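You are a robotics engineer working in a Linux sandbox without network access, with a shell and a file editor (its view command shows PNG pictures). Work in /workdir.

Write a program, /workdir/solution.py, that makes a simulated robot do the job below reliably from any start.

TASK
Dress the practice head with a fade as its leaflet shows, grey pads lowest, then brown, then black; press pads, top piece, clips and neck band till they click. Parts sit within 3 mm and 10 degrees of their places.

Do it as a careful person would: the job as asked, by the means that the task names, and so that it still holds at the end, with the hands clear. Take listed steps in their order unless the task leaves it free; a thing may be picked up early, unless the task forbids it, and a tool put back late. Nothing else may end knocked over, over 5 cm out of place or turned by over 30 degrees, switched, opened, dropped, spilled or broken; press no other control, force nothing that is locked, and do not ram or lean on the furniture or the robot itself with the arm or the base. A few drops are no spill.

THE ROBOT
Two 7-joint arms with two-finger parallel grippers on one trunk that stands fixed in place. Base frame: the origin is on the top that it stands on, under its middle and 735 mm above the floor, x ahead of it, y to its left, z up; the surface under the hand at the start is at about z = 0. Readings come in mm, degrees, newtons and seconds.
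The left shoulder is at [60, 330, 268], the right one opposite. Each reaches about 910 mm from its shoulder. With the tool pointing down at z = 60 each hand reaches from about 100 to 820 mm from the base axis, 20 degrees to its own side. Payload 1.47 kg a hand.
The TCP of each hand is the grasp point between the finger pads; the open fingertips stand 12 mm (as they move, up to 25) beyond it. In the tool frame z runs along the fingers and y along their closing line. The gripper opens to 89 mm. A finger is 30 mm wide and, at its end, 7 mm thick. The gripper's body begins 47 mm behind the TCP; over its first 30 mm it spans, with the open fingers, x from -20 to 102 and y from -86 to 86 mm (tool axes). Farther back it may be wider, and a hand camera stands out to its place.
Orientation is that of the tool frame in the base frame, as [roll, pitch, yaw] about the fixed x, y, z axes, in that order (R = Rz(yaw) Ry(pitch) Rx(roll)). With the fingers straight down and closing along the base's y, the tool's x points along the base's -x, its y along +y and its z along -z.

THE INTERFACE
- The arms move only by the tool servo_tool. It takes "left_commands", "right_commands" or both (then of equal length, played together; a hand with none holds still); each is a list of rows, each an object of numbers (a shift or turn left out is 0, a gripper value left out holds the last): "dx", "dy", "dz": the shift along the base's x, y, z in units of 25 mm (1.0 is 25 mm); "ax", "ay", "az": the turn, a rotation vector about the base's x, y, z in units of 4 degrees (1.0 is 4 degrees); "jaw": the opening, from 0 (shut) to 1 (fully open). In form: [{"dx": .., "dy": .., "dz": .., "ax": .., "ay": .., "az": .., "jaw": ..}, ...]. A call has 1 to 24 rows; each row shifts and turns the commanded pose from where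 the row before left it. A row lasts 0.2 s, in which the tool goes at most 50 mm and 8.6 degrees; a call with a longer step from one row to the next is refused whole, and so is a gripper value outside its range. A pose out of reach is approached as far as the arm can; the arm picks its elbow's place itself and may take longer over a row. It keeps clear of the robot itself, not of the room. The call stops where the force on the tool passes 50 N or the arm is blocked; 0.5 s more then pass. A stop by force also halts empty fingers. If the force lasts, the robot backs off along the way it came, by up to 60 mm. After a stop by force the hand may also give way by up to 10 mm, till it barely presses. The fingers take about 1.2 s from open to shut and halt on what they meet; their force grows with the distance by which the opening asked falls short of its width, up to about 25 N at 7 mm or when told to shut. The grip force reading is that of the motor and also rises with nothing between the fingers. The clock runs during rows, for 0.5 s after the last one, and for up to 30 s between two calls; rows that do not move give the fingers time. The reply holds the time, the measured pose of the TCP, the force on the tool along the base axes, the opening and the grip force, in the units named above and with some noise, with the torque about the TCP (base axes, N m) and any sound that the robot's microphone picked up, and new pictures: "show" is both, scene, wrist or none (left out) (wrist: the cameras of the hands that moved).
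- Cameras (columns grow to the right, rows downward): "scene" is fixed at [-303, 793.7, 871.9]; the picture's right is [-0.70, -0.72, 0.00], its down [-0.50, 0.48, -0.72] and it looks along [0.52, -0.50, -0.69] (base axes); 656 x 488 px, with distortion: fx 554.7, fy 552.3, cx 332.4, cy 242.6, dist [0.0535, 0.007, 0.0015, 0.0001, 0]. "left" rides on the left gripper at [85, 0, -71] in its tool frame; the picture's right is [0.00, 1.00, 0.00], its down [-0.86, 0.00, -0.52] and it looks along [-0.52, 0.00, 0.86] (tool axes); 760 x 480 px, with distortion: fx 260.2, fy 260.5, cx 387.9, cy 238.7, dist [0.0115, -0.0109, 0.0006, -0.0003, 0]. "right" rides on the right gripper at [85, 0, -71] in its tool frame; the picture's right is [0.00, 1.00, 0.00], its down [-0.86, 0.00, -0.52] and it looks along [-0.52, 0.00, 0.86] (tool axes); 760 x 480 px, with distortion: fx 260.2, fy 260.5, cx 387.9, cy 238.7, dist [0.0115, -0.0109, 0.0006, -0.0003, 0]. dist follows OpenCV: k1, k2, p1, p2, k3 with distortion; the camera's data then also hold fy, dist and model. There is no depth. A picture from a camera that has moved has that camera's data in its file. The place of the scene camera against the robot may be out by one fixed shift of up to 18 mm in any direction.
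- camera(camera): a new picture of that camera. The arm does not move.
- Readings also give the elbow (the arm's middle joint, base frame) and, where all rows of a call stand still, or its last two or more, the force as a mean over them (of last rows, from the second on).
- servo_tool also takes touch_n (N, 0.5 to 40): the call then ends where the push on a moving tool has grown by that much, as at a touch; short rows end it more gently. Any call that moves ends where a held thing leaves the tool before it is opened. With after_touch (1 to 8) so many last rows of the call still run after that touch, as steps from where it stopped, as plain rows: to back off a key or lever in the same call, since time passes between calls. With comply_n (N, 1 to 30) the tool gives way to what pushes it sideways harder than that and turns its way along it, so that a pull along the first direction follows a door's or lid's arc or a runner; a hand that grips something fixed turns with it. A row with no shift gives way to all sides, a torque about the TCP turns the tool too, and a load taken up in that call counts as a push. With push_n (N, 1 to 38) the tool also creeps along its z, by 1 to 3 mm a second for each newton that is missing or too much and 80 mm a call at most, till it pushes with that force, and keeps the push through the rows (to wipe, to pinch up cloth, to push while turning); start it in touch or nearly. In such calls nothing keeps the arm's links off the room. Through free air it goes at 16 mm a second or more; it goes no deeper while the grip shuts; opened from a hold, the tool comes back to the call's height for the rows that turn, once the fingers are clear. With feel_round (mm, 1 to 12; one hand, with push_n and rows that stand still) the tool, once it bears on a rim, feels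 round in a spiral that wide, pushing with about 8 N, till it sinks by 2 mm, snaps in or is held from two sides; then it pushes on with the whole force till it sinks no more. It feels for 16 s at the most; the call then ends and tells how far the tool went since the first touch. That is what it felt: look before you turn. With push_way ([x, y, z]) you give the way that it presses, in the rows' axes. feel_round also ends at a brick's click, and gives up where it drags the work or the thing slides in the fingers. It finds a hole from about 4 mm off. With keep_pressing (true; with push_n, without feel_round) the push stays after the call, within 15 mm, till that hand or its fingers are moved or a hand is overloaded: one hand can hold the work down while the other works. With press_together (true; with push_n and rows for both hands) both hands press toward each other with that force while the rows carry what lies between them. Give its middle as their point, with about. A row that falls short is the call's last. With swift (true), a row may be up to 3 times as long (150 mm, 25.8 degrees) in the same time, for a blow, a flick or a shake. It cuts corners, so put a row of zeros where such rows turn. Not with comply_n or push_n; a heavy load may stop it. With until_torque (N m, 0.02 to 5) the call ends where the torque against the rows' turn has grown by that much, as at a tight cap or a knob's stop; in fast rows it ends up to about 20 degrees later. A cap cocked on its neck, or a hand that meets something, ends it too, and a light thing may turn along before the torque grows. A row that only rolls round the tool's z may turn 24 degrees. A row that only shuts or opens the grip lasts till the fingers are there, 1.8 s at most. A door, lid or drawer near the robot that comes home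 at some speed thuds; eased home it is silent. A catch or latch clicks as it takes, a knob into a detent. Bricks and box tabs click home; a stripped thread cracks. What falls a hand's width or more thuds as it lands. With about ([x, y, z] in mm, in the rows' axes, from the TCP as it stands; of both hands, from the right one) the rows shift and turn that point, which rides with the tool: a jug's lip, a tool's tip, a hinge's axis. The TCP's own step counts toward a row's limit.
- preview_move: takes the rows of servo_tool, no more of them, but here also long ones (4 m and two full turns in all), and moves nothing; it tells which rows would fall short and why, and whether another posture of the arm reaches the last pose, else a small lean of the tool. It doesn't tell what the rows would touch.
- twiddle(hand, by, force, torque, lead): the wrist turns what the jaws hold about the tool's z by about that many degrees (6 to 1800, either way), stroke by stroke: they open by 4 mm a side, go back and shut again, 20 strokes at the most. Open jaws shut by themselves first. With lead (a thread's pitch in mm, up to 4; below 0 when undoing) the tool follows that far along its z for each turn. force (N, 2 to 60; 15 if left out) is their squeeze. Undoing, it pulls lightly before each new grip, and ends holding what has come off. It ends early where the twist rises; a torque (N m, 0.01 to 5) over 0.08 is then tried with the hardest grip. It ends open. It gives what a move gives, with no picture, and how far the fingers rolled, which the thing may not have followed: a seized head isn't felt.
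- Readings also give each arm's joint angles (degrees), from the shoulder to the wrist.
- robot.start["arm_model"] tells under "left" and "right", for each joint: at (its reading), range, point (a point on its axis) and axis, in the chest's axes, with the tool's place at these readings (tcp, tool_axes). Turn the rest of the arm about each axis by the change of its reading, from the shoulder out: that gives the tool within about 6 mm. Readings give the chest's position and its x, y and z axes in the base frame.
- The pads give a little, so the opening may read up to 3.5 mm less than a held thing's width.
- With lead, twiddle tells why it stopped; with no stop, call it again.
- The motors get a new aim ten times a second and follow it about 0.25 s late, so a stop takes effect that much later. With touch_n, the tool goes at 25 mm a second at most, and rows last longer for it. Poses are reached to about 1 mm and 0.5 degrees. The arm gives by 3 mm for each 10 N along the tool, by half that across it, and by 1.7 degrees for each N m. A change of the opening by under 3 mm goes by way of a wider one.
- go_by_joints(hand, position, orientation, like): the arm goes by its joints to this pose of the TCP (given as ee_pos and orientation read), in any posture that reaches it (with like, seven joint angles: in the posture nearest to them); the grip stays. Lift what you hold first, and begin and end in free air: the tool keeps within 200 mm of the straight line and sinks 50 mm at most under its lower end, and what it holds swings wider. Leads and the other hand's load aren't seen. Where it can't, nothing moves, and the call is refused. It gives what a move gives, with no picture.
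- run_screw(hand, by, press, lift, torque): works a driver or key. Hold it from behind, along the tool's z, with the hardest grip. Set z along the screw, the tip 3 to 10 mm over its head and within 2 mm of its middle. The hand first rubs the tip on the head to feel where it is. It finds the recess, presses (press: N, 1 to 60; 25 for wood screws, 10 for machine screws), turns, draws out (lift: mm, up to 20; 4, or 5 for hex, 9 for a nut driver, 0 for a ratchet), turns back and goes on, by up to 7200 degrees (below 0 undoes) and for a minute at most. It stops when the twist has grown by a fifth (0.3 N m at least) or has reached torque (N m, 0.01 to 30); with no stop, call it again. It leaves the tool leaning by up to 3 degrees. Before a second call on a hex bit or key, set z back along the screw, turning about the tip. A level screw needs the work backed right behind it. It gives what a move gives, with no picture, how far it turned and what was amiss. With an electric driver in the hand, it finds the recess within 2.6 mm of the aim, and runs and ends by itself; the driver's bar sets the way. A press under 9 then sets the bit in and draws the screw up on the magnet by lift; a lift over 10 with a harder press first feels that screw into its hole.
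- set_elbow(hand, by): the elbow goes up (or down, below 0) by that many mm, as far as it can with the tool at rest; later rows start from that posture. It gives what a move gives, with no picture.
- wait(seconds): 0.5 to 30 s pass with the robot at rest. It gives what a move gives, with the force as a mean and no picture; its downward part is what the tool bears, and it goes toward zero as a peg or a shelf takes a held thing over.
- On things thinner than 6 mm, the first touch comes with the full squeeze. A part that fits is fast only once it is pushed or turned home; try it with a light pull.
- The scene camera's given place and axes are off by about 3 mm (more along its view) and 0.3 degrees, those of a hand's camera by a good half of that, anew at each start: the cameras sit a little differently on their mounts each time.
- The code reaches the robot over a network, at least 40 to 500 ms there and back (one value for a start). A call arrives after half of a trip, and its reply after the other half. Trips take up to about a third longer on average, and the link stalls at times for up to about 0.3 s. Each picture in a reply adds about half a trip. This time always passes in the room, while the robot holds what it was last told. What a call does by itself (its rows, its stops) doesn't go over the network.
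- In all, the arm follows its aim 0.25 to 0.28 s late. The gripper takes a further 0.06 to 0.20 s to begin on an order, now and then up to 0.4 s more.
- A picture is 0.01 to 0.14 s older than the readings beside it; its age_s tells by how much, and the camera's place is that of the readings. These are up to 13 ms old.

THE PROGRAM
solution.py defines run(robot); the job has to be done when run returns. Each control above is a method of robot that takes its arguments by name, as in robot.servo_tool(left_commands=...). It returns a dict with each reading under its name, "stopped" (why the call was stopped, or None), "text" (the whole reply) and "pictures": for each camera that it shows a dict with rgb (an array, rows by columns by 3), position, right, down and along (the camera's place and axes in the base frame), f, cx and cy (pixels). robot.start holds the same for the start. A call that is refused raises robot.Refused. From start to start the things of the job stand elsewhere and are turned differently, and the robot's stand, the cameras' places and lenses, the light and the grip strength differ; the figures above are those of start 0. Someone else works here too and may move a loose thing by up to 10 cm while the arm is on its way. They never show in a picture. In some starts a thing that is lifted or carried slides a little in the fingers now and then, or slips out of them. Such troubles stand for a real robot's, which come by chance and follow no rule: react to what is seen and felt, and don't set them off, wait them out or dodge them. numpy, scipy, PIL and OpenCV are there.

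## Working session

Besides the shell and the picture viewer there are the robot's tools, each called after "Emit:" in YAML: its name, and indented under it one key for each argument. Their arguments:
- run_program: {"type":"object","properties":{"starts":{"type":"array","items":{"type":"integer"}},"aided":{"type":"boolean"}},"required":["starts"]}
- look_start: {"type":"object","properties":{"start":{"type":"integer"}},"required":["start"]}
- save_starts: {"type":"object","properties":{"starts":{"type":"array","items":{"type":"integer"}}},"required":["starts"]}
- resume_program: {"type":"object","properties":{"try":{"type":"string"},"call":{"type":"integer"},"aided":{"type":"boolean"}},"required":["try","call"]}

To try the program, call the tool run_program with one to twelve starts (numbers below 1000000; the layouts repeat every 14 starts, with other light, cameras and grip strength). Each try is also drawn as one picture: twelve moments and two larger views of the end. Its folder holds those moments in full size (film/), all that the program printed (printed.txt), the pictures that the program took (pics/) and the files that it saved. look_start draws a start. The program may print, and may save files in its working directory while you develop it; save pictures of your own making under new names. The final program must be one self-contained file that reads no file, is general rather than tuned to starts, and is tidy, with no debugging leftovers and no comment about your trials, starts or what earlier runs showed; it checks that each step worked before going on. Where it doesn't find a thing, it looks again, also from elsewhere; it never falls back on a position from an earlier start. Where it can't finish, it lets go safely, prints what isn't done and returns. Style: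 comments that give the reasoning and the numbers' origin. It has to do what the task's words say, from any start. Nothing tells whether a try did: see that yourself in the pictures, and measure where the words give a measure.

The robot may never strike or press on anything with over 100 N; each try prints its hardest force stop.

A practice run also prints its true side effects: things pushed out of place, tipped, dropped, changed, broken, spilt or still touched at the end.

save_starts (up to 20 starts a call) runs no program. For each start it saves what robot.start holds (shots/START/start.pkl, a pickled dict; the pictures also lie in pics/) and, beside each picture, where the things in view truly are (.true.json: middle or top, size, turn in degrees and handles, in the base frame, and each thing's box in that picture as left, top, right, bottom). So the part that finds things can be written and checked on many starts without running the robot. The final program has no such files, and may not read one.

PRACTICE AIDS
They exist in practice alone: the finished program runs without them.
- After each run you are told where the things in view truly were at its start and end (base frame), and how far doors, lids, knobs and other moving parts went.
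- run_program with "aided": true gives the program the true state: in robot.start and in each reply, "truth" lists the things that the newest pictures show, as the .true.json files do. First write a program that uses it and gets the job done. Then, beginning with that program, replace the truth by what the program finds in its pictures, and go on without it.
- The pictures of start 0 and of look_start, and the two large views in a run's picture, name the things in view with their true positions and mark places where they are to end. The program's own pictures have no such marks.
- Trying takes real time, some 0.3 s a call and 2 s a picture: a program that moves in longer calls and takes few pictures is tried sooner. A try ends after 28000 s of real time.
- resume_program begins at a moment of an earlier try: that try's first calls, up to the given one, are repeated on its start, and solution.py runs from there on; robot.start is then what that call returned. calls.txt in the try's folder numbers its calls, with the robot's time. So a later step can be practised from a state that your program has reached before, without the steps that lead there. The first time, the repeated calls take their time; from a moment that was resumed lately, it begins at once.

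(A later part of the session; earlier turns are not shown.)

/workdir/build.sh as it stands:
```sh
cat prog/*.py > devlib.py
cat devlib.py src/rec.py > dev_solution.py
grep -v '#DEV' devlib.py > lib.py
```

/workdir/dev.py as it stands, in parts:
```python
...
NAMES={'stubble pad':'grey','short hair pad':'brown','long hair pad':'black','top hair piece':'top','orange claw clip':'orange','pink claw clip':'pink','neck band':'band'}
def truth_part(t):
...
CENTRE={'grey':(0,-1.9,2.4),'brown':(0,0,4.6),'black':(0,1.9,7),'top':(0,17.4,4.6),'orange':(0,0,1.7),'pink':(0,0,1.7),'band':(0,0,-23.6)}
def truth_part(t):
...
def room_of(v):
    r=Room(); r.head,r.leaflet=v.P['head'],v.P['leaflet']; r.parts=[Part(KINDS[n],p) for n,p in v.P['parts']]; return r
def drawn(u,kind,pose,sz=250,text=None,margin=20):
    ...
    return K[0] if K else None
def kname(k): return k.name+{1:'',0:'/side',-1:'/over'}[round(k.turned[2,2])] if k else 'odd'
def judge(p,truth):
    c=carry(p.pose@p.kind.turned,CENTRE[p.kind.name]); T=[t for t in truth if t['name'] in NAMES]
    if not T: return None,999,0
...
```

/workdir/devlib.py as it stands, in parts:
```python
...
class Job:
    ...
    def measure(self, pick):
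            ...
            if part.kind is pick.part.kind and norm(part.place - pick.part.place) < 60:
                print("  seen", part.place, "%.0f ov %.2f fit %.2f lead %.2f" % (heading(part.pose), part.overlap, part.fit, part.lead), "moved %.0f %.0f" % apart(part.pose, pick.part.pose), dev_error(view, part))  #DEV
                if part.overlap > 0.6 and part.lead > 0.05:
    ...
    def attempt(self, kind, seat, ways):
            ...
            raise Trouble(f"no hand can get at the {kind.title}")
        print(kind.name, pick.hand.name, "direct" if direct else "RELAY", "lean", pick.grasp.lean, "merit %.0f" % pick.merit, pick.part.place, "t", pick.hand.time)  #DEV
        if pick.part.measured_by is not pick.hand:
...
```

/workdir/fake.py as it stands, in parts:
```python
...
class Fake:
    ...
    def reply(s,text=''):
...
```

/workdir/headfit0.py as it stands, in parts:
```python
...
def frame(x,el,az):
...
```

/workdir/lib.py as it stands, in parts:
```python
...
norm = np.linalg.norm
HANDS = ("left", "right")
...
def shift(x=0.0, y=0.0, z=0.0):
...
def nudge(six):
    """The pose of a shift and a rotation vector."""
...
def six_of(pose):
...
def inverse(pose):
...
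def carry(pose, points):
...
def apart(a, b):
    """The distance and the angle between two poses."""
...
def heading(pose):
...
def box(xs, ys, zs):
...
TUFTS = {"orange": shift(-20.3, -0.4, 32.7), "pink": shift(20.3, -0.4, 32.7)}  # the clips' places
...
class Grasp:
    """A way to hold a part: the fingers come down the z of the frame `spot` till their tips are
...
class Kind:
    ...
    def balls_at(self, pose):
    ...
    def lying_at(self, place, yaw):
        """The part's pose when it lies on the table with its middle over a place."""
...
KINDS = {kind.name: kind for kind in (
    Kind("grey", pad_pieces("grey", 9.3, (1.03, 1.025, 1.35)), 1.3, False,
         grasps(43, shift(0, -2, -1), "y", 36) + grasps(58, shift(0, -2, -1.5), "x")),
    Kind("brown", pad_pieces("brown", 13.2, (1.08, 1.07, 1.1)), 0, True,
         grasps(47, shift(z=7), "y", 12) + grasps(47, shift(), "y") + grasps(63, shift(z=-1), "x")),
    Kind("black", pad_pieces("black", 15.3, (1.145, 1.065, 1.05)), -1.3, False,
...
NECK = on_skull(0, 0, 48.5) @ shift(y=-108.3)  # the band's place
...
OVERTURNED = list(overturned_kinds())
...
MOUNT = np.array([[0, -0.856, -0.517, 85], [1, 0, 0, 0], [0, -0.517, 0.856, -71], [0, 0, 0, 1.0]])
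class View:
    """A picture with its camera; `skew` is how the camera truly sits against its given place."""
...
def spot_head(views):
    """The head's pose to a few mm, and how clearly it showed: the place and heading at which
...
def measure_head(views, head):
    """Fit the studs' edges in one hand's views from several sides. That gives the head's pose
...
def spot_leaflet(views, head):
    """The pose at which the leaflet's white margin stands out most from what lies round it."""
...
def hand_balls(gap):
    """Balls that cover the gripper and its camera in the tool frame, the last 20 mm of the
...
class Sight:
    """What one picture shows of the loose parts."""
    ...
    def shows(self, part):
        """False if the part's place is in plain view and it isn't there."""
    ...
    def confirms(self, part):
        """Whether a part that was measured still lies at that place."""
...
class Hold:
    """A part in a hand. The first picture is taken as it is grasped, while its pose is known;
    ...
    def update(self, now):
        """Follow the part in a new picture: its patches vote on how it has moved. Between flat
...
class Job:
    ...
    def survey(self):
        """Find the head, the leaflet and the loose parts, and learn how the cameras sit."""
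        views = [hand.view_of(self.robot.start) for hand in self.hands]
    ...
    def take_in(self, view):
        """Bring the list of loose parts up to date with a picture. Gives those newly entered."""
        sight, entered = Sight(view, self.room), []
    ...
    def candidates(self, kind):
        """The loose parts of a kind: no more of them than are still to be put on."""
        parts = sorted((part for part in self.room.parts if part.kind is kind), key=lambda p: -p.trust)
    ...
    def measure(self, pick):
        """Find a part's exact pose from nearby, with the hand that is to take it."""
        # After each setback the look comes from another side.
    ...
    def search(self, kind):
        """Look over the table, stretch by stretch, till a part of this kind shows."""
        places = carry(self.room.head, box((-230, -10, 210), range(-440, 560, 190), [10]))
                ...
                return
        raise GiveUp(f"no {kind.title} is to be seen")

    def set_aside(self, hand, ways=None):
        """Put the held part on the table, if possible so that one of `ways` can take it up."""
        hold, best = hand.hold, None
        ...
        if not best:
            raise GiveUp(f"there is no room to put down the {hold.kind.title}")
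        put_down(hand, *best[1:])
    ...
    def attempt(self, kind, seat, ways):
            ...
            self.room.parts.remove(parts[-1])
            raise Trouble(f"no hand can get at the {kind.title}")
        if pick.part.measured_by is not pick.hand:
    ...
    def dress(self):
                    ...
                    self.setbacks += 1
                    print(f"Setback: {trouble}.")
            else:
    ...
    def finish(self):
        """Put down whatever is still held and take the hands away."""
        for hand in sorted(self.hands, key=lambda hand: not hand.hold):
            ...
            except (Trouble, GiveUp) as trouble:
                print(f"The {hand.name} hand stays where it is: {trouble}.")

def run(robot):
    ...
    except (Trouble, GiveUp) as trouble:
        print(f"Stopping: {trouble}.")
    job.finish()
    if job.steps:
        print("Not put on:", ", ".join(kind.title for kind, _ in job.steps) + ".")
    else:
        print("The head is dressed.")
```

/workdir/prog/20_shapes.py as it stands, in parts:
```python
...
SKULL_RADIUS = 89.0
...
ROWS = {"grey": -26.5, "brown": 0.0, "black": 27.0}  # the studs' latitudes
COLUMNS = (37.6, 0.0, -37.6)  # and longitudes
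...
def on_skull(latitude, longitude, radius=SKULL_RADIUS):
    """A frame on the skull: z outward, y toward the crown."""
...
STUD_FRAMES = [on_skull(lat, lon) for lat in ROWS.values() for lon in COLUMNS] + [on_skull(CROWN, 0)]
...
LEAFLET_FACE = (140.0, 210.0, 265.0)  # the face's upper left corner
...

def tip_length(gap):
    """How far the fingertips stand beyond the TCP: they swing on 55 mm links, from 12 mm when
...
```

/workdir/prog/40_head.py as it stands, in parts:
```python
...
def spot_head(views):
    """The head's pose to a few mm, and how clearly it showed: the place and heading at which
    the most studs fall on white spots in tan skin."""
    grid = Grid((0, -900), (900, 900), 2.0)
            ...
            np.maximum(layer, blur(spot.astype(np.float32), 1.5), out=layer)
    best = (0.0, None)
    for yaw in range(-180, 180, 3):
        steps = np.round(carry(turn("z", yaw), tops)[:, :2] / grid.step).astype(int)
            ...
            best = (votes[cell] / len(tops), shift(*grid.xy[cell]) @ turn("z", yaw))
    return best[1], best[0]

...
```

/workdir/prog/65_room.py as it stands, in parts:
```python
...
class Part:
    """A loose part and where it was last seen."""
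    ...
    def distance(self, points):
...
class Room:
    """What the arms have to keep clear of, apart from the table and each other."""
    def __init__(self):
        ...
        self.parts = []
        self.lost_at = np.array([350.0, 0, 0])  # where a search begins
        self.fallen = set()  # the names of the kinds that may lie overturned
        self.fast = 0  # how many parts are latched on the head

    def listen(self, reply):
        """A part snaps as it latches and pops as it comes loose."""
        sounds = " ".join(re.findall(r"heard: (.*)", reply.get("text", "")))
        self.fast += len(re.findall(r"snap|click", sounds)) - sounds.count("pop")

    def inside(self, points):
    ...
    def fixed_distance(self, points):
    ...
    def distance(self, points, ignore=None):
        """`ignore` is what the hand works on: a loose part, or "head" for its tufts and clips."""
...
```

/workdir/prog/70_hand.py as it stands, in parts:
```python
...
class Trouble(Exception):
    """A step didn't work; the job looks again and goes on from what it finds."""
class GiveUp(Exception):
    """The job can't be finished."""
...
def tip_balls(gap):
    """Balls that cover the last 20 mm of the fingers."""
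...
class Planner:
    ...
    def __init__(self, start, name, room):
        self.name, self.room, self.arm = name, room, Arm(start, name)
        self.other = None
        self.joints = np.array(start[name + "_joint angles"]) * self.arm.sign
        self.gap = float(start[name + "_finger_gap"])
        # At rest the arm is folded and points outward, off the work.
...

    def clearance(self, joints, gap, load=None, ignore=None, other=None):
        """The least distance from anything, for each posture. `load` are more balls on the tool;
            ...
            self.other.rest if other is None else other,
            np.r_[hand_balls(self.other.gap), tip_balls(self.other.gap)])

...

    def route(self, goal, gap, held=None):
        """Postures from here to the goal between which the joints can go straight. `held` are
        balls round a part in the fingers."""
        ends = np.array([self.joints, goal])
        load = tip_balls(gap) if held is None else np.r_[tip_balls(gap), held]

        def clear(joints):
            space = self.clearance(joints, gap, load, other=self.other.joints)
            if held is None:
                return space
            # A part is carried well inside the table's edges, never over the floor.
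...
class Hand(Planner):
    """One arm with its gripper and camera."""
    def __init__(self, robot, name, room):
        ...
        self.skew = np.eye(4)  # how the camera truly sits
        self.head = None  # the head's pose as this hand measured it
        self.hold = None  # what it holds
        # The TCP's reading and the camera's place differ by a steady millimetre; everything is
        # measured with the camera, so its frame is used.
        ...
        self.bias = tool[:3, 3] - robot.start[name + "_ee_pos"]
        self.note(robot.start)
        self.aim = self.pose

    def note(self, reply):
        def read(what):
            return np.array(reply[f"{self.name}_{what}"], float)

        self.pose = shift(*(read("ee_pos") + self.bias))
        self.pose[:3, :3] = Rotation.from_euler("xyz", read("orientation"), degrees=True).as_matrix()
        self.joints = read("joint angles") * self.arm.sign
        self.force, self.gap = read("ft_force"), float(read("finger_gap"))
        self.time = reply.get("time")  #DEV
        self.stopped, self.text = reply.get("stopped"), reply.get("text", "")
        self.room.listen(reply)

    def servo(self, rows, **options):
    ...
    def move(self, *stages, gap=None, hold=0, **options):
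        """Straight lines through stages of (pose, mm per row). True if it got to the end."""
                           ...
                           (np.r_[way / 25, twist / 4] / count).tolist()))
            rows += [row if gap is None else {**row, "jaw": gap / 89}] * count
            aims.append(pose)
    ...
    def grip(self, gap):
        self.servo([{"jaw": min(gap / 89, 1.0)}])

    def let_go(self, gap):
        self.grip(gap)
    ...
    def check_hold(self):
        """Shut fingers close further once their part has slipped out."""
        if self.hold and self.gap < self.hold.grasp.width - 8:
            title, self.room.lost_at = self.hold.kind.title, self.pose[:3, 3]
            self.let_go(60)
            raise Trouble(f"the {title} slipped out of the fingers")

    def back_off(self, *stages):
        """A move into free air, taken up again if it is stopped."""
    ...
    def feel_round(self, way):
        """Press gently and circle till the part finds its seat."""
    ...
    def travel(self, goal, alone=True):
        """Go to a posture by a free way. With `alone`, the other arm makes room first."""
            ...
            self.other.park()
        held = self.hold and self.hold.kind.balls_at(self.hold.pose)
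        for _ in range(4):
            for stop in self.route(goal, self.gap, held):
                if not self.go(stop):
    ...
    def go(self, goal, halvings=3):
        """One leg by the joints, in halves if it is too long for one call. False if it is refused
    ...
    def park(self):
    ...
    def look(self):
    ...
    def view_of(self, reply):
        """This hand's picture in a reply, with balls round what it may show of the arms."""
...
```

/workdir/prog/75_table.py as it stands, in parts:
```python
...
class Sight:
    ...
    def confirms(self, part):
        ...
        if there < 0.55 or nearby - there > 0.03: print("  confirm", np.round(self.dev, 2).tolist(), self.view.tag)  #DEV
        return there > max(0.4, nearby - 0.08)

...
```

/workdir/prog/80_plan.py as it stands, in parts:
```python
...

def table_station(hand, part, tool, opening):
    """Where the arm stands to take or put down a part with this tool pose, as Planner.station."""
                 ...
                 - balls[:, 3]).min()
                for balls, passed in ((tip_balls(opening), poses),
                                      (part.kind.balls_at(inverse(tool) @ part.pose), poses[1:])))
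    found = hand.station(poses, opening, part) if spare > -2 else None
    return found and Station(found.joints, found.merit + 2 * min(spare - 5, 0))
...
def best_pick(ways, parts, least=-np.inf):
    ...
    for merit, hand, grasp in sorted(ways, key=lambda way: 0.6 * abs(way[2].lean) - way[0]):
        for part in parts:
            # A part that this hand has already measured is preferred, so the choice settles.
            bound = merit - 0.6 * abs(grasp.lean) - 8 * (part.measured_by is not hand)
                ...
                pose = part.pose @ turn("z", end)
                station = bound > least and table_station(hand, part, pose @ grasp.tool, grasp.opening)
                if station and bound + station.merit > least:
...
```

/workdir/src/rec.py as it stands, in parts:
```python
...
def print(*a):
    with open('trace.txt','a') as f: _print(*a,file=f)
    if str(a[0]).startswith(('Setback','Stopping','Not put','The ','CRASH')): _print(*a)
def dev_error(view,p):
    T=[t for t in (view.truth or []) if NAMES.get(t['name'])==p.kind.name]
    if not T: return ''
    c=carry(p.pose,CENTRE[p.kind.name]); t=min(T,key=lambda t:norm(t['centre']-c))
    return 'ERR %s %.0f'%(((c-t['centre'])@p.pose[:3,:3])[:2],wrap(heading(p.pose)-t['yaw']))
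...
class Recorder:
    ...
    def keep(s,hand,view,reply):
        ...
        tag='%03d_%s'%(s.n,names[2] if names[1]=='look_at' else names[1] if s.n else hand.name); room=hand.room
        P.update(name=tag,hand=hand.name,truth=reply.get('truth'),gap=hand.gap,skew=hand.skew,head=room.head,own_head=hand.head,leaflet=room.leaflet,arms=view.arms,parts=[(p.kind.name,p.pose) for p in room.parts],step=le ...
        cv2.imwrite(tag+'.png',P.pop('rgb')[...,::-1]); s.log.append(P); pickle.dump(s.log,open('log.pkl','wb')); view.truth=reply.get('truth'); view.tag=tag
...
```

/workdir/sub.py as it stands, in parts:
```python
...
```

```bash
cd /workdir && cat > prog/85_handle.py <<'E'


# ------------------------------------------------------------------------------ handling a part

def pick_up(pick):
    """Take a part from the table, unless it has been moved since it was measured."""
    hand, grasp, part = pick.hand, pick.grasp, pick.part
    tool = pick.pose @ grasp.tool
    hand.grip(min(hand.gap, grasp.opening))
    hand.travel(pick.joints)
    try:
        hand.move((tool @ shift(z=-50), 20), gap=grasp.opening, hold=2)
        if not Sight(hand.look(), hand.room).confirms(part):
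            raise Trouble(f"the {part.kind.title} is no longer where it was")
        hand.move((tool @ shift(z=-6), 5), (tool, 2), touch_n=6)
        if apart(hand.aim, tool)[0] > 2:
            raise Trouble(f"the fingers met something on their way to the {part.kind.title}")
        if not hand.close_on(grasp):
            raise Trouble(f"the fingers didn't close on the {part.kind.title}")
        # The closing fingers have brought the part into their middle and square to them.
        off = nudge(six_of(inverse(hand.pose) @ tool) * [1, 0, 1, 0, 1, 0])
        hand.hold = Hold(part.kind, grasp, off @ inverse(grasp.tool), hand.look())
        hand.room.parts.remove(part)
    except Trouble:
        part.measured_by = None
        hand.grip(grasp.opening)
        raise
    finally:
        hand.back_off((tool @ shift(z=-LIFT), 15))
    hand.check_hold()


def put_down(hand, part, joints):
    """Set the held part on the table, so that it lies as `part` does."""
    hold = hand.hold
    hand.travel(joints)
    hold.update(hand.look())
    tool = part.pose @ inverse(hold.pose)
    try:
        hand.move((tool @ shift(z=-LIFT), 20), (tool @ shift(z=-60), 20))
        hand.check_hold()
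        hand.move((tool @ shift(z=-6), 5), (tool @ shift(z=2), 1.5), touch_n=3)
        hand.check_hold()
        hand.room.parts.append(part)  # whatever it touched, the place is taken now
        # If it touches early at a second place too, it is the part itself that hangs low.
        if apart(hand.pose, tool)[0] > 8 and not hold.touched_early:
            hold.touched_early, part.trust = True, 0.0
            raise Trouble(f"the {hold.kind.title} touched something above the table")
        hand.let_go(hold.grasp.opening)
    finally:
        hand.back_off((tool @ shift(z=-LIFT), 15))


def turn_over(giver):
    """Pass a part that was picked up overturned to the other hand, which takes it by its top."""
    taker, hold, kind = giver.other, giver.hold, giver.hold.kind.upright
    grasp, giving, taking = meeting(giver, kind, hold.pose @ hold.kind.turned)
    giver.travel(giving)
    taker.grip(grasp.opening)
    taker.travel(taking, alone=False)
    giver.check_hold()
    hold.update(giver.look())
    tool = giver.pose @ hold.pose @ hold.kind.turned @ grasp.tool
    taker.move((tool @ shift(z=-45), 15))
    taker.move((tool @ shift(z=-6), 5), (tool, 2), touch_n=4)
    if apart(taker.aim, tool)[0] > 3 or not taker.close_on(grasp):
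        taker.grip(grasp.opening)
        taker.back_off((tool @ shift(z=-LIFT), 15))
        raise Trouble(f"the other hand didn't get hold of the {kind.title}")
    giver.let_go(giver.gap + 20)
    giver.back_off((giver.aim @ shift(z=-STAND_OFF), 10))
    taker.hold = Hold(kind, grasp, inverse(grasp.tool), taker.look())


def push_to(hand, goal, normal, limit):
    """Move slowly toward a pose till something snaps or resists with `limit` newtons, and ease
    off. Gives how far short of the pose the hand is."""
    idle, fast = hand.force, hand.room.fast

    def short():
        return (hand.pose - goal)[:3, 3] @ normal

    hand.move((goal, 1.2), touch_n=4)
    for _ in range(12):  # the arm gives 3 mm for 10 N, so each step adds about 4 N
        print(f"    push {short():.1f} {((hand.force - idle) @ normal):.1f}N fast {hand.room.fast}", six_of(inverse(goal) @ hand.pose)[:2], (hand.force - idle) @ goal[:3, :2])  #DEV
        if hand.room.fast > fast or (hand.force - idle) @ normal > limit or short() < 0.8:
            break
        hand.move((shift(*-1.2 * normal) @ hand.aim, 2), hold=2)
    if (hand.force - idle) @ normal > 5:
        hand.move((shift(*-normal) @ hand.pose, 2))
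    return short()


# How far from the skull's middle the fingertips must stay beside a pad: at the skin, or at the
# top of the row below. A finger that opens while it bears on that row would tear it off.
SHOULDERS = {"grey": SKULL_RADIUS, "brown": 100.0, "black": 103.7}


def lowest_height(hold):
    """How high above its place a held part is when the fingers may go no farther."""
    width = hold.grasp.width
    tips = box(np.linspace(-15, 15, 7), (-width / 2, width / 2), [tip_length(width)])
    radii = norm(carry(shift(z=SKULL_RADIUS) @ inverse(hold.pose), tips), axis=1)
    height = SHOULDERS.get(hold.kind.name, 0) - radii.min()
    return height if height > 0.5 else -3.0


def set_on(hand, seat):
    """Put the held part on its stud, push it as far as the fingers may go and let go. If it
    doesn't find its stud, it stays in the hand."""
    hold, normal, fast = hand.hold, seat[:3, 2], hand.room.fast

    def over(height):
        return seat @ shift(z=height) @ inverse(hold.pose)

    def entered():
        height = (inverse(seat) @ hand.pose @ hold.pose)[2, 3]
        return hand.room.fast > fast or height < max(lowest_height(hold), 3) + 1.5

    # A stud touches its socket's rim 6 mm before it is home; a clip's teeth are 13 mm long.
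    near = 22 if hold.kind.name in TUFTS else 12
    try:
        hand.move((over(STAND_OFF), 15), (over(40), 15))
        hand.check_hold()
        if not hand.move((over(near + 4), 5), (over(near), 2), hold=1, touch_n=10):
            hand.check_hold()
            raise Trouble(f"the {hold.kind.title} met something on its way to its place")
        hold.update(hand.look())
        hand.move((over(near), 2), hold=2)
        # The socket's chamfer leads the stud in with some 5 N; more means it stands on the rim.
        push_to(hand, over(lowest_height(hold)), normal, 10)
        if not entered():
            hand.check_hold()
            hand.feel_round(-normal)
            st(hand, seat, "feel")  #DEV
        if not entered():
            raise Trouble(f"the {hold.kind.title} didn't find its place")
        st(hand, seat, "release")  #DEV
        hand.let_go(hold.grasp.width + 9)
    except Trouble:
        hand.back_off((shift(*15 * normal) @ hand.pose, 5), (over(STAND_OFF), 15))
        raise


def press_home(hand, kind, seat, grasp):
    """Press on a part with the fingertips, the hand turned as for this grasp. Gives how far above
    its place the part then is: far below zero if it isn't there."""
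    gap = 33 if kind.name == "top" else 4  # the top piece is pressed by its two tufts
    tool = seat @ Grasp(gap, shift(z=kind.high[2]), grasp.yaw, grasp.lean).tool
    normal = seat[:3, 2]
    hand.back_off((shift(*10 * normal) @ hand.aim, 5), (shift(*14 * normal) @ tool, 6))
    hand.grip(gap)
    height = push_to(hand, shift(*-6 * normal) @ tool, normal, 18) - 6
    hand.back_off((shift(*14 * normal) @ tool, 5))
    print("   home", round(height, 1))  #DEV
    return height


def take_back(hand, hold, seat):
    """Grasp a part that lies loose on its place again, if it is still there."""
    tool = seat @ shift(z=max(lowest_height(hold), 0) + 1) @ inverse(hold.pose)
    hand.grip(hold.grasp.opening)
    hand.move((shift(*20 * seat[:3, 2]) @ tool, 5), (tool, 2), touch_n=3)
    if hand.close_on(hold.grasp):
        hand.hold = hold
    else:
        hand.room.fallen[hold.kind.name] = seat[:3, 3]
        hand.grip(hold.grasp.opening)
E
cat > prog/90_job.py <<'E'


# ------------------------------------------------------------------------------------- the job

class Step:
    """A kind of part and its place in the head's frame."""

    def __init__(self, name, seat):
        self.kind, self.seat = KINDS[name], seat


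# The leaflet's steps in their order. A row is filled from one side to the other, so that no pad
# has to go in between two others.
STEPS = [*(Step(colour, on_skull(row, column)) for colour, row in ROWS.items() for column in COLUMNS),
         Step("top", STUD_FRAMES[-1]),
         *(Step(colour, STUD_FRAMES[-1] @ tuft) for colour, tuft in TUFTS.items()),
         Step("band", NECK)]


class Job:
    """Does one action at a time, each chosen from what is then known of the room."""

    def __init__(self, robot):
        self.robot, self.room = robot, Room()
        self.hands = left, right = [Hand(robot, name, self.room) for name in HANDS]
        left.other, right.other = right, left
        self.done = []
        self.ways = {}  # for each step, how its part can be pressed on
        self.setbacks = 0  # since the last part went on

    @property
    def to_do(self):
        return [step for step in STEPS if step not in self.done]

    def look_at(self, hands, target, distance, yaw=180):
        """Look at a place with the first of these hands that can, from as straight above as its
        surroundings allow and with the hand turned as near to `yaw` as it can be."""
        corners = target + box((-22, 22), (-22, 22), [5])
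        swings = (0, 45, -45, 90, -90, 135, -135, 180)
        for hand, pitch, swing in itertools.product(hands, (22, 0, -15), swings):
            pose = gaze(target, distance, yaw + swing, pitch)
            lines = np.linspace(corners, (pose @ MOUNT)[:3, 3], 30)[3:]
            station = self.room.fixed_distance(lines).min() > 8 and hand.station([pose], OPEN)
            if station and station.merit > -25:
                hand.travel(station.joints)
                hand.grip(OPEN)  # open fingers hide least
                return hand.look()
        return None

    def nearest(self, place):
        return sorted(self.hands, key=lambda hand: norm(hand.arm.base[:3, 3] - place))

    def survey(self):
        """Find the head, the leaflet and the loose parts, and learn how the cameras sit."""
        views = [hand.view_of(self.robot.start) for hand in self.hands]
        lookouts = list(box([350], (-400, 400, -150, 150), [LEAFLET_FACE[2] + 15]))
        while (head := spot_head(views)) is None:
            if not lookouts:
                raise GiveUp("the head isn't to be seen")
            place = lookouts.pop()
            views += filter(None, [self.look_at(self.nearest(place), place, 200)])
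        self.room.head, self.room.leaflet = head, spot_leaflet(views, head)
        for hand in self.nearest(head[:3, 3]):
            views += self.calibrate(hand)
        self.room.leaflet = spot_leaflet(views, self.room.head)
        for view in views:
            self.take_in(view)
        print("head", six_of(self.room.head), "leaflet", six_of(self.room.leaflet), "parts", len(self.room.parts))  #DEV

    def calibrate(self, hand):
        """Let a hand measure the studs from all round; one that can't will only pass parts on to
        the other. Gives the views."""
        target, views = carry(self.room.head, [0, 0, 205]), []
        way = hand.arm.base[:3, 3] - target
        for yaws in ((-100, -20, 30, 110), (140, 60, 0, -60)):
            for yaw, pitch in zip(yaws + np.degrees(np.arctan2(way[1], way[0])), (0, 31, -5, 0)):
                station = hand.station([gaze(target, 260, yaw, pitch)], hand.gap)
                if station:
                    hand.travel(station.joints)
                    views.append(hand.look())
            if len(views) >= 3:
                head, skew, share = measure_head(views, self.room.head)
                print(hand.name, len(views), six_of(head), six_of(skew), round(share, 2))  #DEV
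                if share > 0.5:
                    self.room.head, hand.head, hand.skew = head, head, skew
                    break
        return views

    def take_in(self, view):
        """Bring the list of loose parts up to date with a picture. Gives those newly entered."""
        sight, entered = Sight(view, self.room), []
        wanted = {step.kind for step in self.to_do}
        parts = [part for part in self.room.parts
                 if part.kind.upright in wanted and sight.shows(part)]
        for new in sight.parts():
            rivals = [old for old in parts
                      if min(old.distance(new.place), new.distance(old.place)) < 5]
            if new.kind.upright in wanted and all(new.trust > old.trust and not old.measured_by
                                                  for old in rivals):
                parts = [old for old in parts if old not in rivals] + [new]
                entered.append(new)
        self.room.parts = parts
        return [part for part in entered if part in parts]

    def candidates(self, kind):
        """The loose parts of a kind: no more of them than are still to be put on."""
        parts = [part for part in self.room.parts if part.kind.upright is kind]
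        parts.sort(key=lambda part: -part.trust)
        return parts[:sum(step.kind is kind for step in self.to_do)]

    def measure(self, pick):
        """Find a part's exact pose from nearby, with the hand that is to take it."""
        hand, sought = pick.hand, pick.part
        # After each setback the look comes from another side.
        yaw = heading(pick.pose @ pick.grasp.tool) + 180 + 70 * self.setbacks
        view = self.look_at([hand], sought.place, 200, yaw)
        if view is None:
            hand.travel(pick.joints)
            view = hand.look()
        self.room.parts.remove(sought)
        for part in self.take_in(view):
            if part.kind.name == sought.kind.name and norm(part.place - sought.place) < 60:
                print("  seen", part.place, "%.0f ov %.2f fit %.2f lead %.2f" % (heading(part.pose), part.overlap, part.fit, part.lead), "moved %.0f %.0f" % apart(part.pose, sought.pose), dev_error(view, part), view.tag)  #DEV
                if part.overlap > 0.6 and part.lead > 0.05:
                    part.measured_by = hand
                    return
        raise Trouble(f"the {sought.kind.title} didn't show clearly where it was expected")

    def search(self, kind):
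        """Look over the table, stretch by stretch, till a part of this kind shows."""
        places = carry(self.room.head, box((-230, -10, 210), range(-440, 560, 190), [10]))
        first = self.room.fallen.get(kind.name, self.room.head[:3, 3])
        for place in sorted(places, key=lambda place: norm(place - first)):
            view = self.look_at(self.nearest(place), place, 330, 180 + 70 * self.setbacks)
            if view:
                self.take_in(view)
            if self.candidates(kind):
                return
        raise Trouble(f"no {kind.title} is to be seen")

    def set_aside(self, hand, ways=()):
        """Put the held part on the table, if possible so that one of `ways` can take it up."""
        hold, best = hand.hold, (-np.inf,)
        top = max((merit for merit, _, _ in ways), default=0)
        for spot in itertools.islice(free_spots(self.room, hold.kind), 16):
            for yaw in range(0, 360, 45):
                part = Part(hold.kind, hold.kind.lying_at(spot, yaw), trust=1.0)
                station = table_station(hand, part, part.pose @ inverse(hold.pose), hold.grasp)
                if station and station.merit > best[0]:
                    again = best_pick(ways, [part], top - 100)
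                    merit = station.merit + (again.merit - top if again else -100 * bool(ways))
                    if merit > best[0]:
                        best = (merit, part, station.joints)
            if best[0] > -25:
                break
        if len(best) == 1:
            raise GiveUp(f"there is no room to put down the {hold.kind.title}")
        print("  aside", best[0].round(), six_of(best[1].pose))  #DEV
        put_down(hand, *best[1:])

    def carry_to(self, hand, step):
        """Bring the held part in front of its place."""
        for _ in range(3):
            planned = hand.hold.pose
            station = head_station(hand, step.seat, planned, hand.gap)
            if not station:
                break
            hand.travel(station.joints)
            hand.hold.update(hand.look())
            if max(apart(planned, hand.hold.pose)) < 4:  # else the station may no longer do
                return
        raise Trouble(f"the {step.kind.title} has slid too far in the fingers")

    def mount(self, hand, step):
        """Press the held part on; it counts as done only if it snaps."""
        self.carry_to(hand, step)
        hold, seat, away, snaps = hand.hold, hand.head @ step.seat, hand.aim, self.room.snaps
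        set_on(hand, seat)
        if self.room.fast <= len(self.done):
            press_home(hand, step.kind, seat, hold.grasp)
        if self.room.snaps == snaps:
            take_back(hand, hold, seat)
        else:
            self.done.append(step)
            self.setbacks = 0
        hand.back_off((shift(*15 * seat[:3, 2]) @ hand.aim, 5), (away, 15))
        if step not in self.done:
            raise Trouble(f"the {step.kind.title} didn't snap")

    def secure(self):
        """A part has popped loose: press all again, from the newest outward, till it snaps back
        or is found missing."""
        newest = self.done[-1].seat
        for step in sorted(self.done, key=lambda step: apart(step.seat, newest)[0]):
            _, hand, grasp = max(self.ways[step], key=lambda way: way[0] - abs(way[2].lean))
            hand.grip(grasp.width)
            hand.travel(head_station(hand, step.seat, inverse(grasp.tool), grasp.width).joints)
            away, seat = hand.aim, hand.head @ step.seat
            if press_home(hand, step.kind, seat, grasp) < -4 and self.room.fast < len(self.done):
                self.done.remove(step)
                self.room.fallen[step.kind.name] = seat[:3, 3]
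            hand.back_off((away, 15))
            if self.room.fast >= len(self.done):
                return
        print("A part popped, and none snapped when all were pressed again: one may be loose.")
        self.room.fast = len(self.done)

    def advance(self, step):
        """Take the next action toward getting a step done."""
        kind = step.kind
        if step not in self.ways:
            self.ways[step] = mountings(self.hands, kind, step.seat)
        if not self.ways[step]:
            raise GiveUp(f"no hand reaches the place of the {kind.title}")
        for hand in self.hands:
            if hand.hold:
                self.set_aside(hand, self.ways[step] if hand.hold.kind is kind else ())
        if not self.candidates(kind):
            self.search(kind)
        parts = self.candidates(kind)
        # A part that no hand can both take and press on is first moved to a better place.
        direct = best_pick(self.ways[step], parts)
        pick = direct or best_pick([(0, hand, grasp) for lying in {part.kind for part in parts}
                                    for grasp in lying.grasps for hand in self.hands], parts)
        if not pick:
            self.room.parts.remove(parts[-1])
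            raise Trouble(f"no hand can get at the {kind.title}")
        print(kname(pick.part.kind), pick.hand.name, "direct" if direct else "RELAY", "lean", pick.grasp.lean, "merit %.0f" % pick.merit, pick.part.place, "t", pick.hand.time, "call", self.robot.n)  #DEV
        if pick.part.measured_by is not pick.hand:
            self.measure(pick)
            return
        pick_up(pick)
        if direct:
            self.mount(pick.hand, step)
        elif pick.part.kind is not kind:
            turn_over(pick.hand)

    def dress(self):
        """A part takes two actions, and two more each time it has to be moved or turned over."""
        for _ in range(12 * len(STEPS)):
            self.room.fast = min(max(self.room.fast, 0), len(self.done))
            try:
                if self.room.fast < len(self.done) and not any(hand.hold for hand in self.hands):
                    self.secure()
                elif self.to_do:
                    self.advance(self.to_do[0])
                else:
                    return
            except Trouble as trouble:
                print(f"Setback: {trouble}.")
                self.setbacks += 1
                if self.setbacks > 6: raise GiveUp("dev")  #DEV
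                if self.setbacks > 14:
                    break
        raise GiveUp("too many setbacks")

    def finish(self):
        """Put down whatever is still held and take the hands away."""
        for hand in sorted(self.hands, key=lambda hand: not hand.hold):
            try:
                if hand.hold:
                    self.set_aside(hand)
                hand.park()
            except (Trouble, GiveUp) as trouble:
                print(f"The {hand.name} hand stays where it is: {trouble}.")


def run(robot):
    robot = Recorder(robot)  #DEV
    job = Job(robot)
    robot.job = job  #DEV
    try:
        job.survey()
        job.dress()
    except (Trouble, GiveUp) as trouble:
        print(f"Stopping: {trouble}.")
    job.finish()
    if job.to_do:
        print("Not put on:", ", ".join(step.kind.title for step in job.to_do) + ".")
    else:
        print("The head is dressed.")
E
python - <<'E'
from sub import sub
f='prog/65_room.py'
sub(f,'''        self.lost_at = np.array([350.0, 0, 0])  # where a search begins
        self.fallen = set()  # the names of the kinds that may lie overturned
''','''        self.fallen = {}  # where a part of a kind was lost; only such kinds may lie overturned
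        self.snaps = 0  # how many were heard in all
''')
sub(f,'''        self.fast += len(re.findall(r"snap|click", sounds)) - sounds.count("pop")
''','''        snaps = len(re.findall(r"snap|click", sounds))
        self.snaps += snaps
        self.fast += snaps - sounds.count("pop")
''')
f='prog/70_hand.py'
sub(f,'''        self.other = None
''','''        self.other = None
        self.hold = None  # what it holds
''')
sub(f,'''        self.head = None  # the head's pose as this hand measured it
        self.hold = None  # what it holds
''','''        self.head = None  # the head's pose as this hand measured it
''')
sub(f,'''    def clearance(self''','''    def load(self):
        """Balls round the fingertips and what they hold, in the tool frame."""
        held = [self.hold.kind.balls_at(self.hold.pose)] if self.hold else []
        return np.concatenate([tip_balls(self.gap), *held])

    def clearance(self''')
sub(f,"np.r_[hand_balls(self.other.gap), tip_balls(self.other.gap)])","np.r_[hand_balls(self.other.gap), self.other.load()])")
sub(f,'''    def route(self, goal, gap, held=None):
        """Postures from here to the goal between which the joints can go straight. `held` are
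        balls round a part in the fingers."""
        ends = np.array([self.joints, goal])
        load = tip_balls(gap) if held is None else np.r_[tip_balls(gap), held]

        def clear(joints):
            space = self.clearance(joints, gap, load, other=self.other.joints)
            if held is None:
''','''    def route(self, goal):
        """Postures from here to the goal between which the joints can go straight."""
        ends, load = np.array([self.joints, goal]), self.load()

        def clear(joints):
            space = self.clearance(joints, self.gap, load, other=self.other.joints)
            if not self.hold:
''')
sub(f,'''        held = self.hold and self.hold.kind.balls_at(self.hold.pose)
''','')
sub(f,"self.route(goal, self.gap, held)","self.route(goal)")
sub(f,'''        self.note(robot.start)
        self.aim = self.pose

    def note(self, reply):
        def read(what):
            return np.array(reply[f"{self.name}_{what}"], float)

        self.pose = shift(*(read("ee_pos") + self.bias))
        self.pose[:3, :3] = Rotation.from_euler("xyz", read("orientation"), degrees=True).as_matrix()
        self.joints = read("joint angles") * self.arm.sign
        self.force, self.gap = read("ft_force"), float(read("finger_gap"))
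        self.time = reply.get("time")  #DEV
        self.stopped, self.text = reply.get("stopped"), reply.get("text", "")
        self.room.listen(reply)
''','''        self.read(robot.start)
        self.aim = self.pose  # the pose last commanded
        self.stopped, self.text = None, ""

    def read(self, reply):
        place, angles, joints, self.force, self.gap = (
            np.float64(reply[f"{self.name}_{what}"])
            for what in ("ee_pos", "orientation", "joint angles", "ft_force", "finger_gap"))
        self.pose = shift(*(place + self.bias))
        self.pose[:3, :3] = Rotation.from_euler("xyz", angles, degrees=True).as_matrix()
        self.joints = joints * self.arm.sign
        self.time = reply.get("time")  #DEV

    def note(self, reply):
        self.stopped, self.text = reply.get("stopped"), reply.get("text", "")
        self.read(reply)
        self.other.read(reply)
        self.room.listen(reply)
''')
sub(f,'''        """Shut fingers close further once their part has slipped out."""
        if self.hold and self.gap < self.hold.grasp.width - 8:
            title, self.room.lost_at = self.hold.kind.title, self.pose[:3, 3]
            self.let_go(60)
            raise Trouble(f"the {title} slipped out of the fingers")
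''','''        """The fingers shut fully once their part has slipped out."""
        if self.hold and (self.gap < 3 or "left the tool" in self.text):
            kind, self.hold = self.hold.kind, None
            self.room.fallen[kind.name] = self.pose[:3, 3]
            print("  lost at", self.pose[:3, 3], self.gap, "t", self.time)  #DEV
            raise Trouble(f"the {kind.title} slipped out of the fingers")
''')
sub(f,'''    def let_go(self''','''    def close_on(self, grasp):
        """Shut the fingers. True if they halt at the grasp's width, give or take their padding."""
        self.grip(0)
        if abs(self.gap - grasp.width) > 2: print("  gap", self.gap, grasp.width)  #DEV
        return abs(self.gap - grasp.width) < 4

    def let_go(self''')
sub(f,'"jaw": gap / 89}','"jaw": gap / OPEN}'); sub(f,'min(gap / 89, 1.0)','float(np.clip(gap / OPEN, 0, 1))')
sub('prog/20_shapes.py','''def tip_length(''','''OPEN = 89.0  # the fingers' widest gap


def tip_length(''')
sub('prog/20_shapes.py','''-590.0


OPEN''','''-590.0

OPEN''')
f='prog/80_plan.py'
sub(f,"def table_station(hand, part, tool, opening):","def table_station(hand, part, tool, grasp):")
sub(f,"((tip_balls(opening), poses)","((tip_balls(grasp.opening), poses)")
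sub(f,"hand.station(poses, opening, part)","hand.station(poses, grasp.opening, part)")
sub(f,'''        for part in parts:
''','''        for part in (part for part in parts if grasp in part.kind.grasps):
''')
sub(f,"table_station(hand, part, pose @ grasp.tool, grasp.opening)","table_station(hand, part, pose @ grasp.tool, grasp)")
f='src/rec.py'
sub(f,"step=len(STEPS)-len(s.job.steps)","step=len(s.job.done),fallen=dict(room.fallen)")
sub(f,"parts=[(p.kind.name,p.pose) for","parts=[(kname(p.kind),p.pose) for")
sub(f,"(hand.hold.kind.name,","(kname(hand.hold.kind),")
sub(f,"def dev_error(","def kname(k): return k.name+{1:'',0:'/side',-1:'/over'}[round(k.turned[2,2])]\ndef dev_error(")
sub(f,"c=carry(p.pose,CENTRE","c=carry(p.pose@p.kind.turned,CENTRE")
sub(f,"'The ','CRASH'","'The ','A part','CRASH'")
sub('dev.py',"r.parts=[Part(KINDS[n],p) for n,p in v.P['parts']]; return r","r.parts=[Part(ALL[n],p) for n,p in v.P['parts']]; r.fallen=v.P.get('fallen',{}); return r")
open('dev.py','a').write("ALL={kname(k):k for k in [*KINDS.values(),*OVERTURNED]}\n")
E
sh build.sh; cat > t.py <<'E'
from dev import *
H=pickle.load(open('heads.pkl','rb'))
for k in range(14):
    s=pickle.load(open(f'shots/{k}/start.pkl','rb')); V=[View(s['pictures'][h],gap=88) for h in HANDS]
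    print(k,[np.round(s[h+'_ee_pos']) for h in HANDS],[(round(float(c),2),np.round(apart(p,H[k][0])).tolist()) for p,c in (spot_head(V),spot_head(V[:1]),spot_head(V[1:]))])
E
python t.py
```

```text
0 [array([352., 400., 407.]), array([392.,   2., 384.])] [(0.9, [0.0, 0.0]), (0.55, [2.0, 0.0]), (0.78, [0.0, 0.0])]
1 [array([ 68., 730., 459.]), array([319.,  34., 383.])] [(0.4, [0.0, 0.0]), (0.27, [83.0, 69.0]), (0.3, [136.0, 42.0])]
2 [array([270., 284., 455.]), array([320.,   5., 494.])] [(0.5, [0.0, 0.0]), (0.41, [4.0, 3.0]), (0.41, [2.0, 3.0])]
3 [array([393., 530., 482.]), array([317.,  48., 384.])] [(0.64, [0.0, 0.0]), (0.33, [128.0, 27.0]), (0.64, [0.0, 0.0])]
4 [array([312., 236., 458.]), array([317., -46., 479.])] [(0.75, [0.0, 0.0]), (0.33, [7.0, 3.0]), (0.75, [0.0, 0.0])]
5 [array([320.,  -2., 470.]), array([ 311., -380.,  505.])] [(0.86, [0.0, 0.0]), (0.5, [6.0, 3.0]), (0.58, [2.0, 0.0])]
6 [array([300., 442., 404.]), array([320.,   1., 460.])] [(0.64, [0.0, 0.0]), (0.3, [134.0, 42.0]), (0.51, [2.0, 0.0])]
7 [array([317.,  48., 384.]), array([ 318., -229.,  491.])] [(0.84, [0.0, 0.0]), (0.4, [3.0, 0.0]), (0.75, [0.0, 0.0])]
8 [array([299., 253., 432.]), array([384., -77., 454.])] [(0.56, [0.0, 0.0]), (0.22, [111.0, 159.0]), (0.45, [0.0, 0.0])]
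9 [array([298., 254., 409.]), array([320.,   1., 487.])] [(0.47, [0.0, 0.0]), (0.37, [2.0, 0.0]), (0.46, [0.0, 0.0])]
10 [array([361., 152., 464.]), array([ 341., -192.,  425.])] [(0.77, [0.0, 0.0]), (0.44, [4.0, 3.0]), (0.54, [0.0, 0.0])]
11 [array([293., 260., 493.]), array([318., -37., 484.])] [(0.74, [0.0, 0.0]), (0.45, [4.0, 0.0]), (0.73, [0.0, 0.0])]
12 [array([303., 247., 432.]), array([319., -33., 496.])] [(0.58, [0.0, 0.0]), (0.4, [3.0, 3.0]), (0.56, [2.0, 0.0])]
13 [array([363., 452., 438.]), array([314.,  63., 421.])] [(0.82, [0.0, 0.0]), (0.5, [4.0, 3.0]), (0.82, [0.0, 0.0])]
```

```bash
cd /workdir && python - <<'E'
from sub import sub
f='prog/40_head.py'
sub(f,'''"""The head's pose to a few mm, and how clearly it showed: the place and heading at which
    the most studs fall on white spots in tan skin."""''','''"""The head's pose to a few mm, or None: the place and heading at which the most studs fall
    on white spots in tan skin."""''')
sub(f,"    best = (0.0, None)\n","    best = (0.5, None)  # a wrong pose can put up to a third of them on spots\n")
sub(f,"return best[1], best[0]","return best[1]")
sub('prog/75_table.py',"nearby - 0.08","nearby - 0.05")
E
sh build.sh; cat > t.py <<'E'
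from dev import *
H=pickle.load(open('heads.pkl','rb')); LF=pickle.load(open('leaflets.pkl','rb'))
im=np.full((460,1500,3),255,np.uint8); mind=[]
for k in range(14):
    P=[truth_part(t) for t in H[k][1] if t['name'] in NAMES]
    print(k,six_of(H[k][0])[[0,1,5]].round(),six_of(inverse(H[k][0])@LF[k])[[0,1,5]].round(),len(P),round(min(norm(a.place-b.place) for a,b in itertools.combinations(P,2))))
    for p in P:
        for o,q in ((420,p.place),(1130,carry(inverse(H[k][0]),p.place)+[375,0,0])):
            cv2.circle(im,(int(o-q[1]/2),int(420-q[0]/2)),6 if p.kind.name=='top' else 3,{'top':(0,0,0),'band':(255,0,0),'orange':(0,140,255),'pink':(200,0,255)}.get(p.kind.name,(90,90,90)),-1)
for y in(-330,330): cv2.circle(im,(420-y//2,390),33,(0,0,255))
cv2.circle(im,(1130,420-187),45,(0,0,255)); cv2.imwrite('v/a.jpg',im)
E
python t.py
```

```text
0 [376. 144.   0.] [ 132. -282.    0.] 13 93
1 [376. 446.   0.] [ 116. -330.   -4.] 13 75
2 [376.  46.   3.] [ 129. -285.   -2.] 13 90
3 [374.  -6.   0.] [ 124. -314.    0.] 12 86
4 [ 326. -106.    0.] [ 124. -254.   -2.] 13 77
5 [ 376. -156.    0.] [  84. -198.   10.] 13 98
6 [376.  46.   0.] [ 128. -298.    2.] 13 102
7 [ 374. -156.    0.] [ 132. -286.    0.] 13 81
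8 [376. -56.   0.] [ 112. -178.    0.] 13 84
9 [376.  -6.   0.] [ 164. -258.   -6.] 13 85
10 [374. -56.   0.] [ 136. -222.   -2.] 13 68
11 [ 324. -106.    0.] [ 132. -286.    0.] 13 73
12 [376. -56.   0.] [ 136. -242.   -2.] 13 69
13 [376.  44.   0.] [ 152. -262.    2.] 13 92
```

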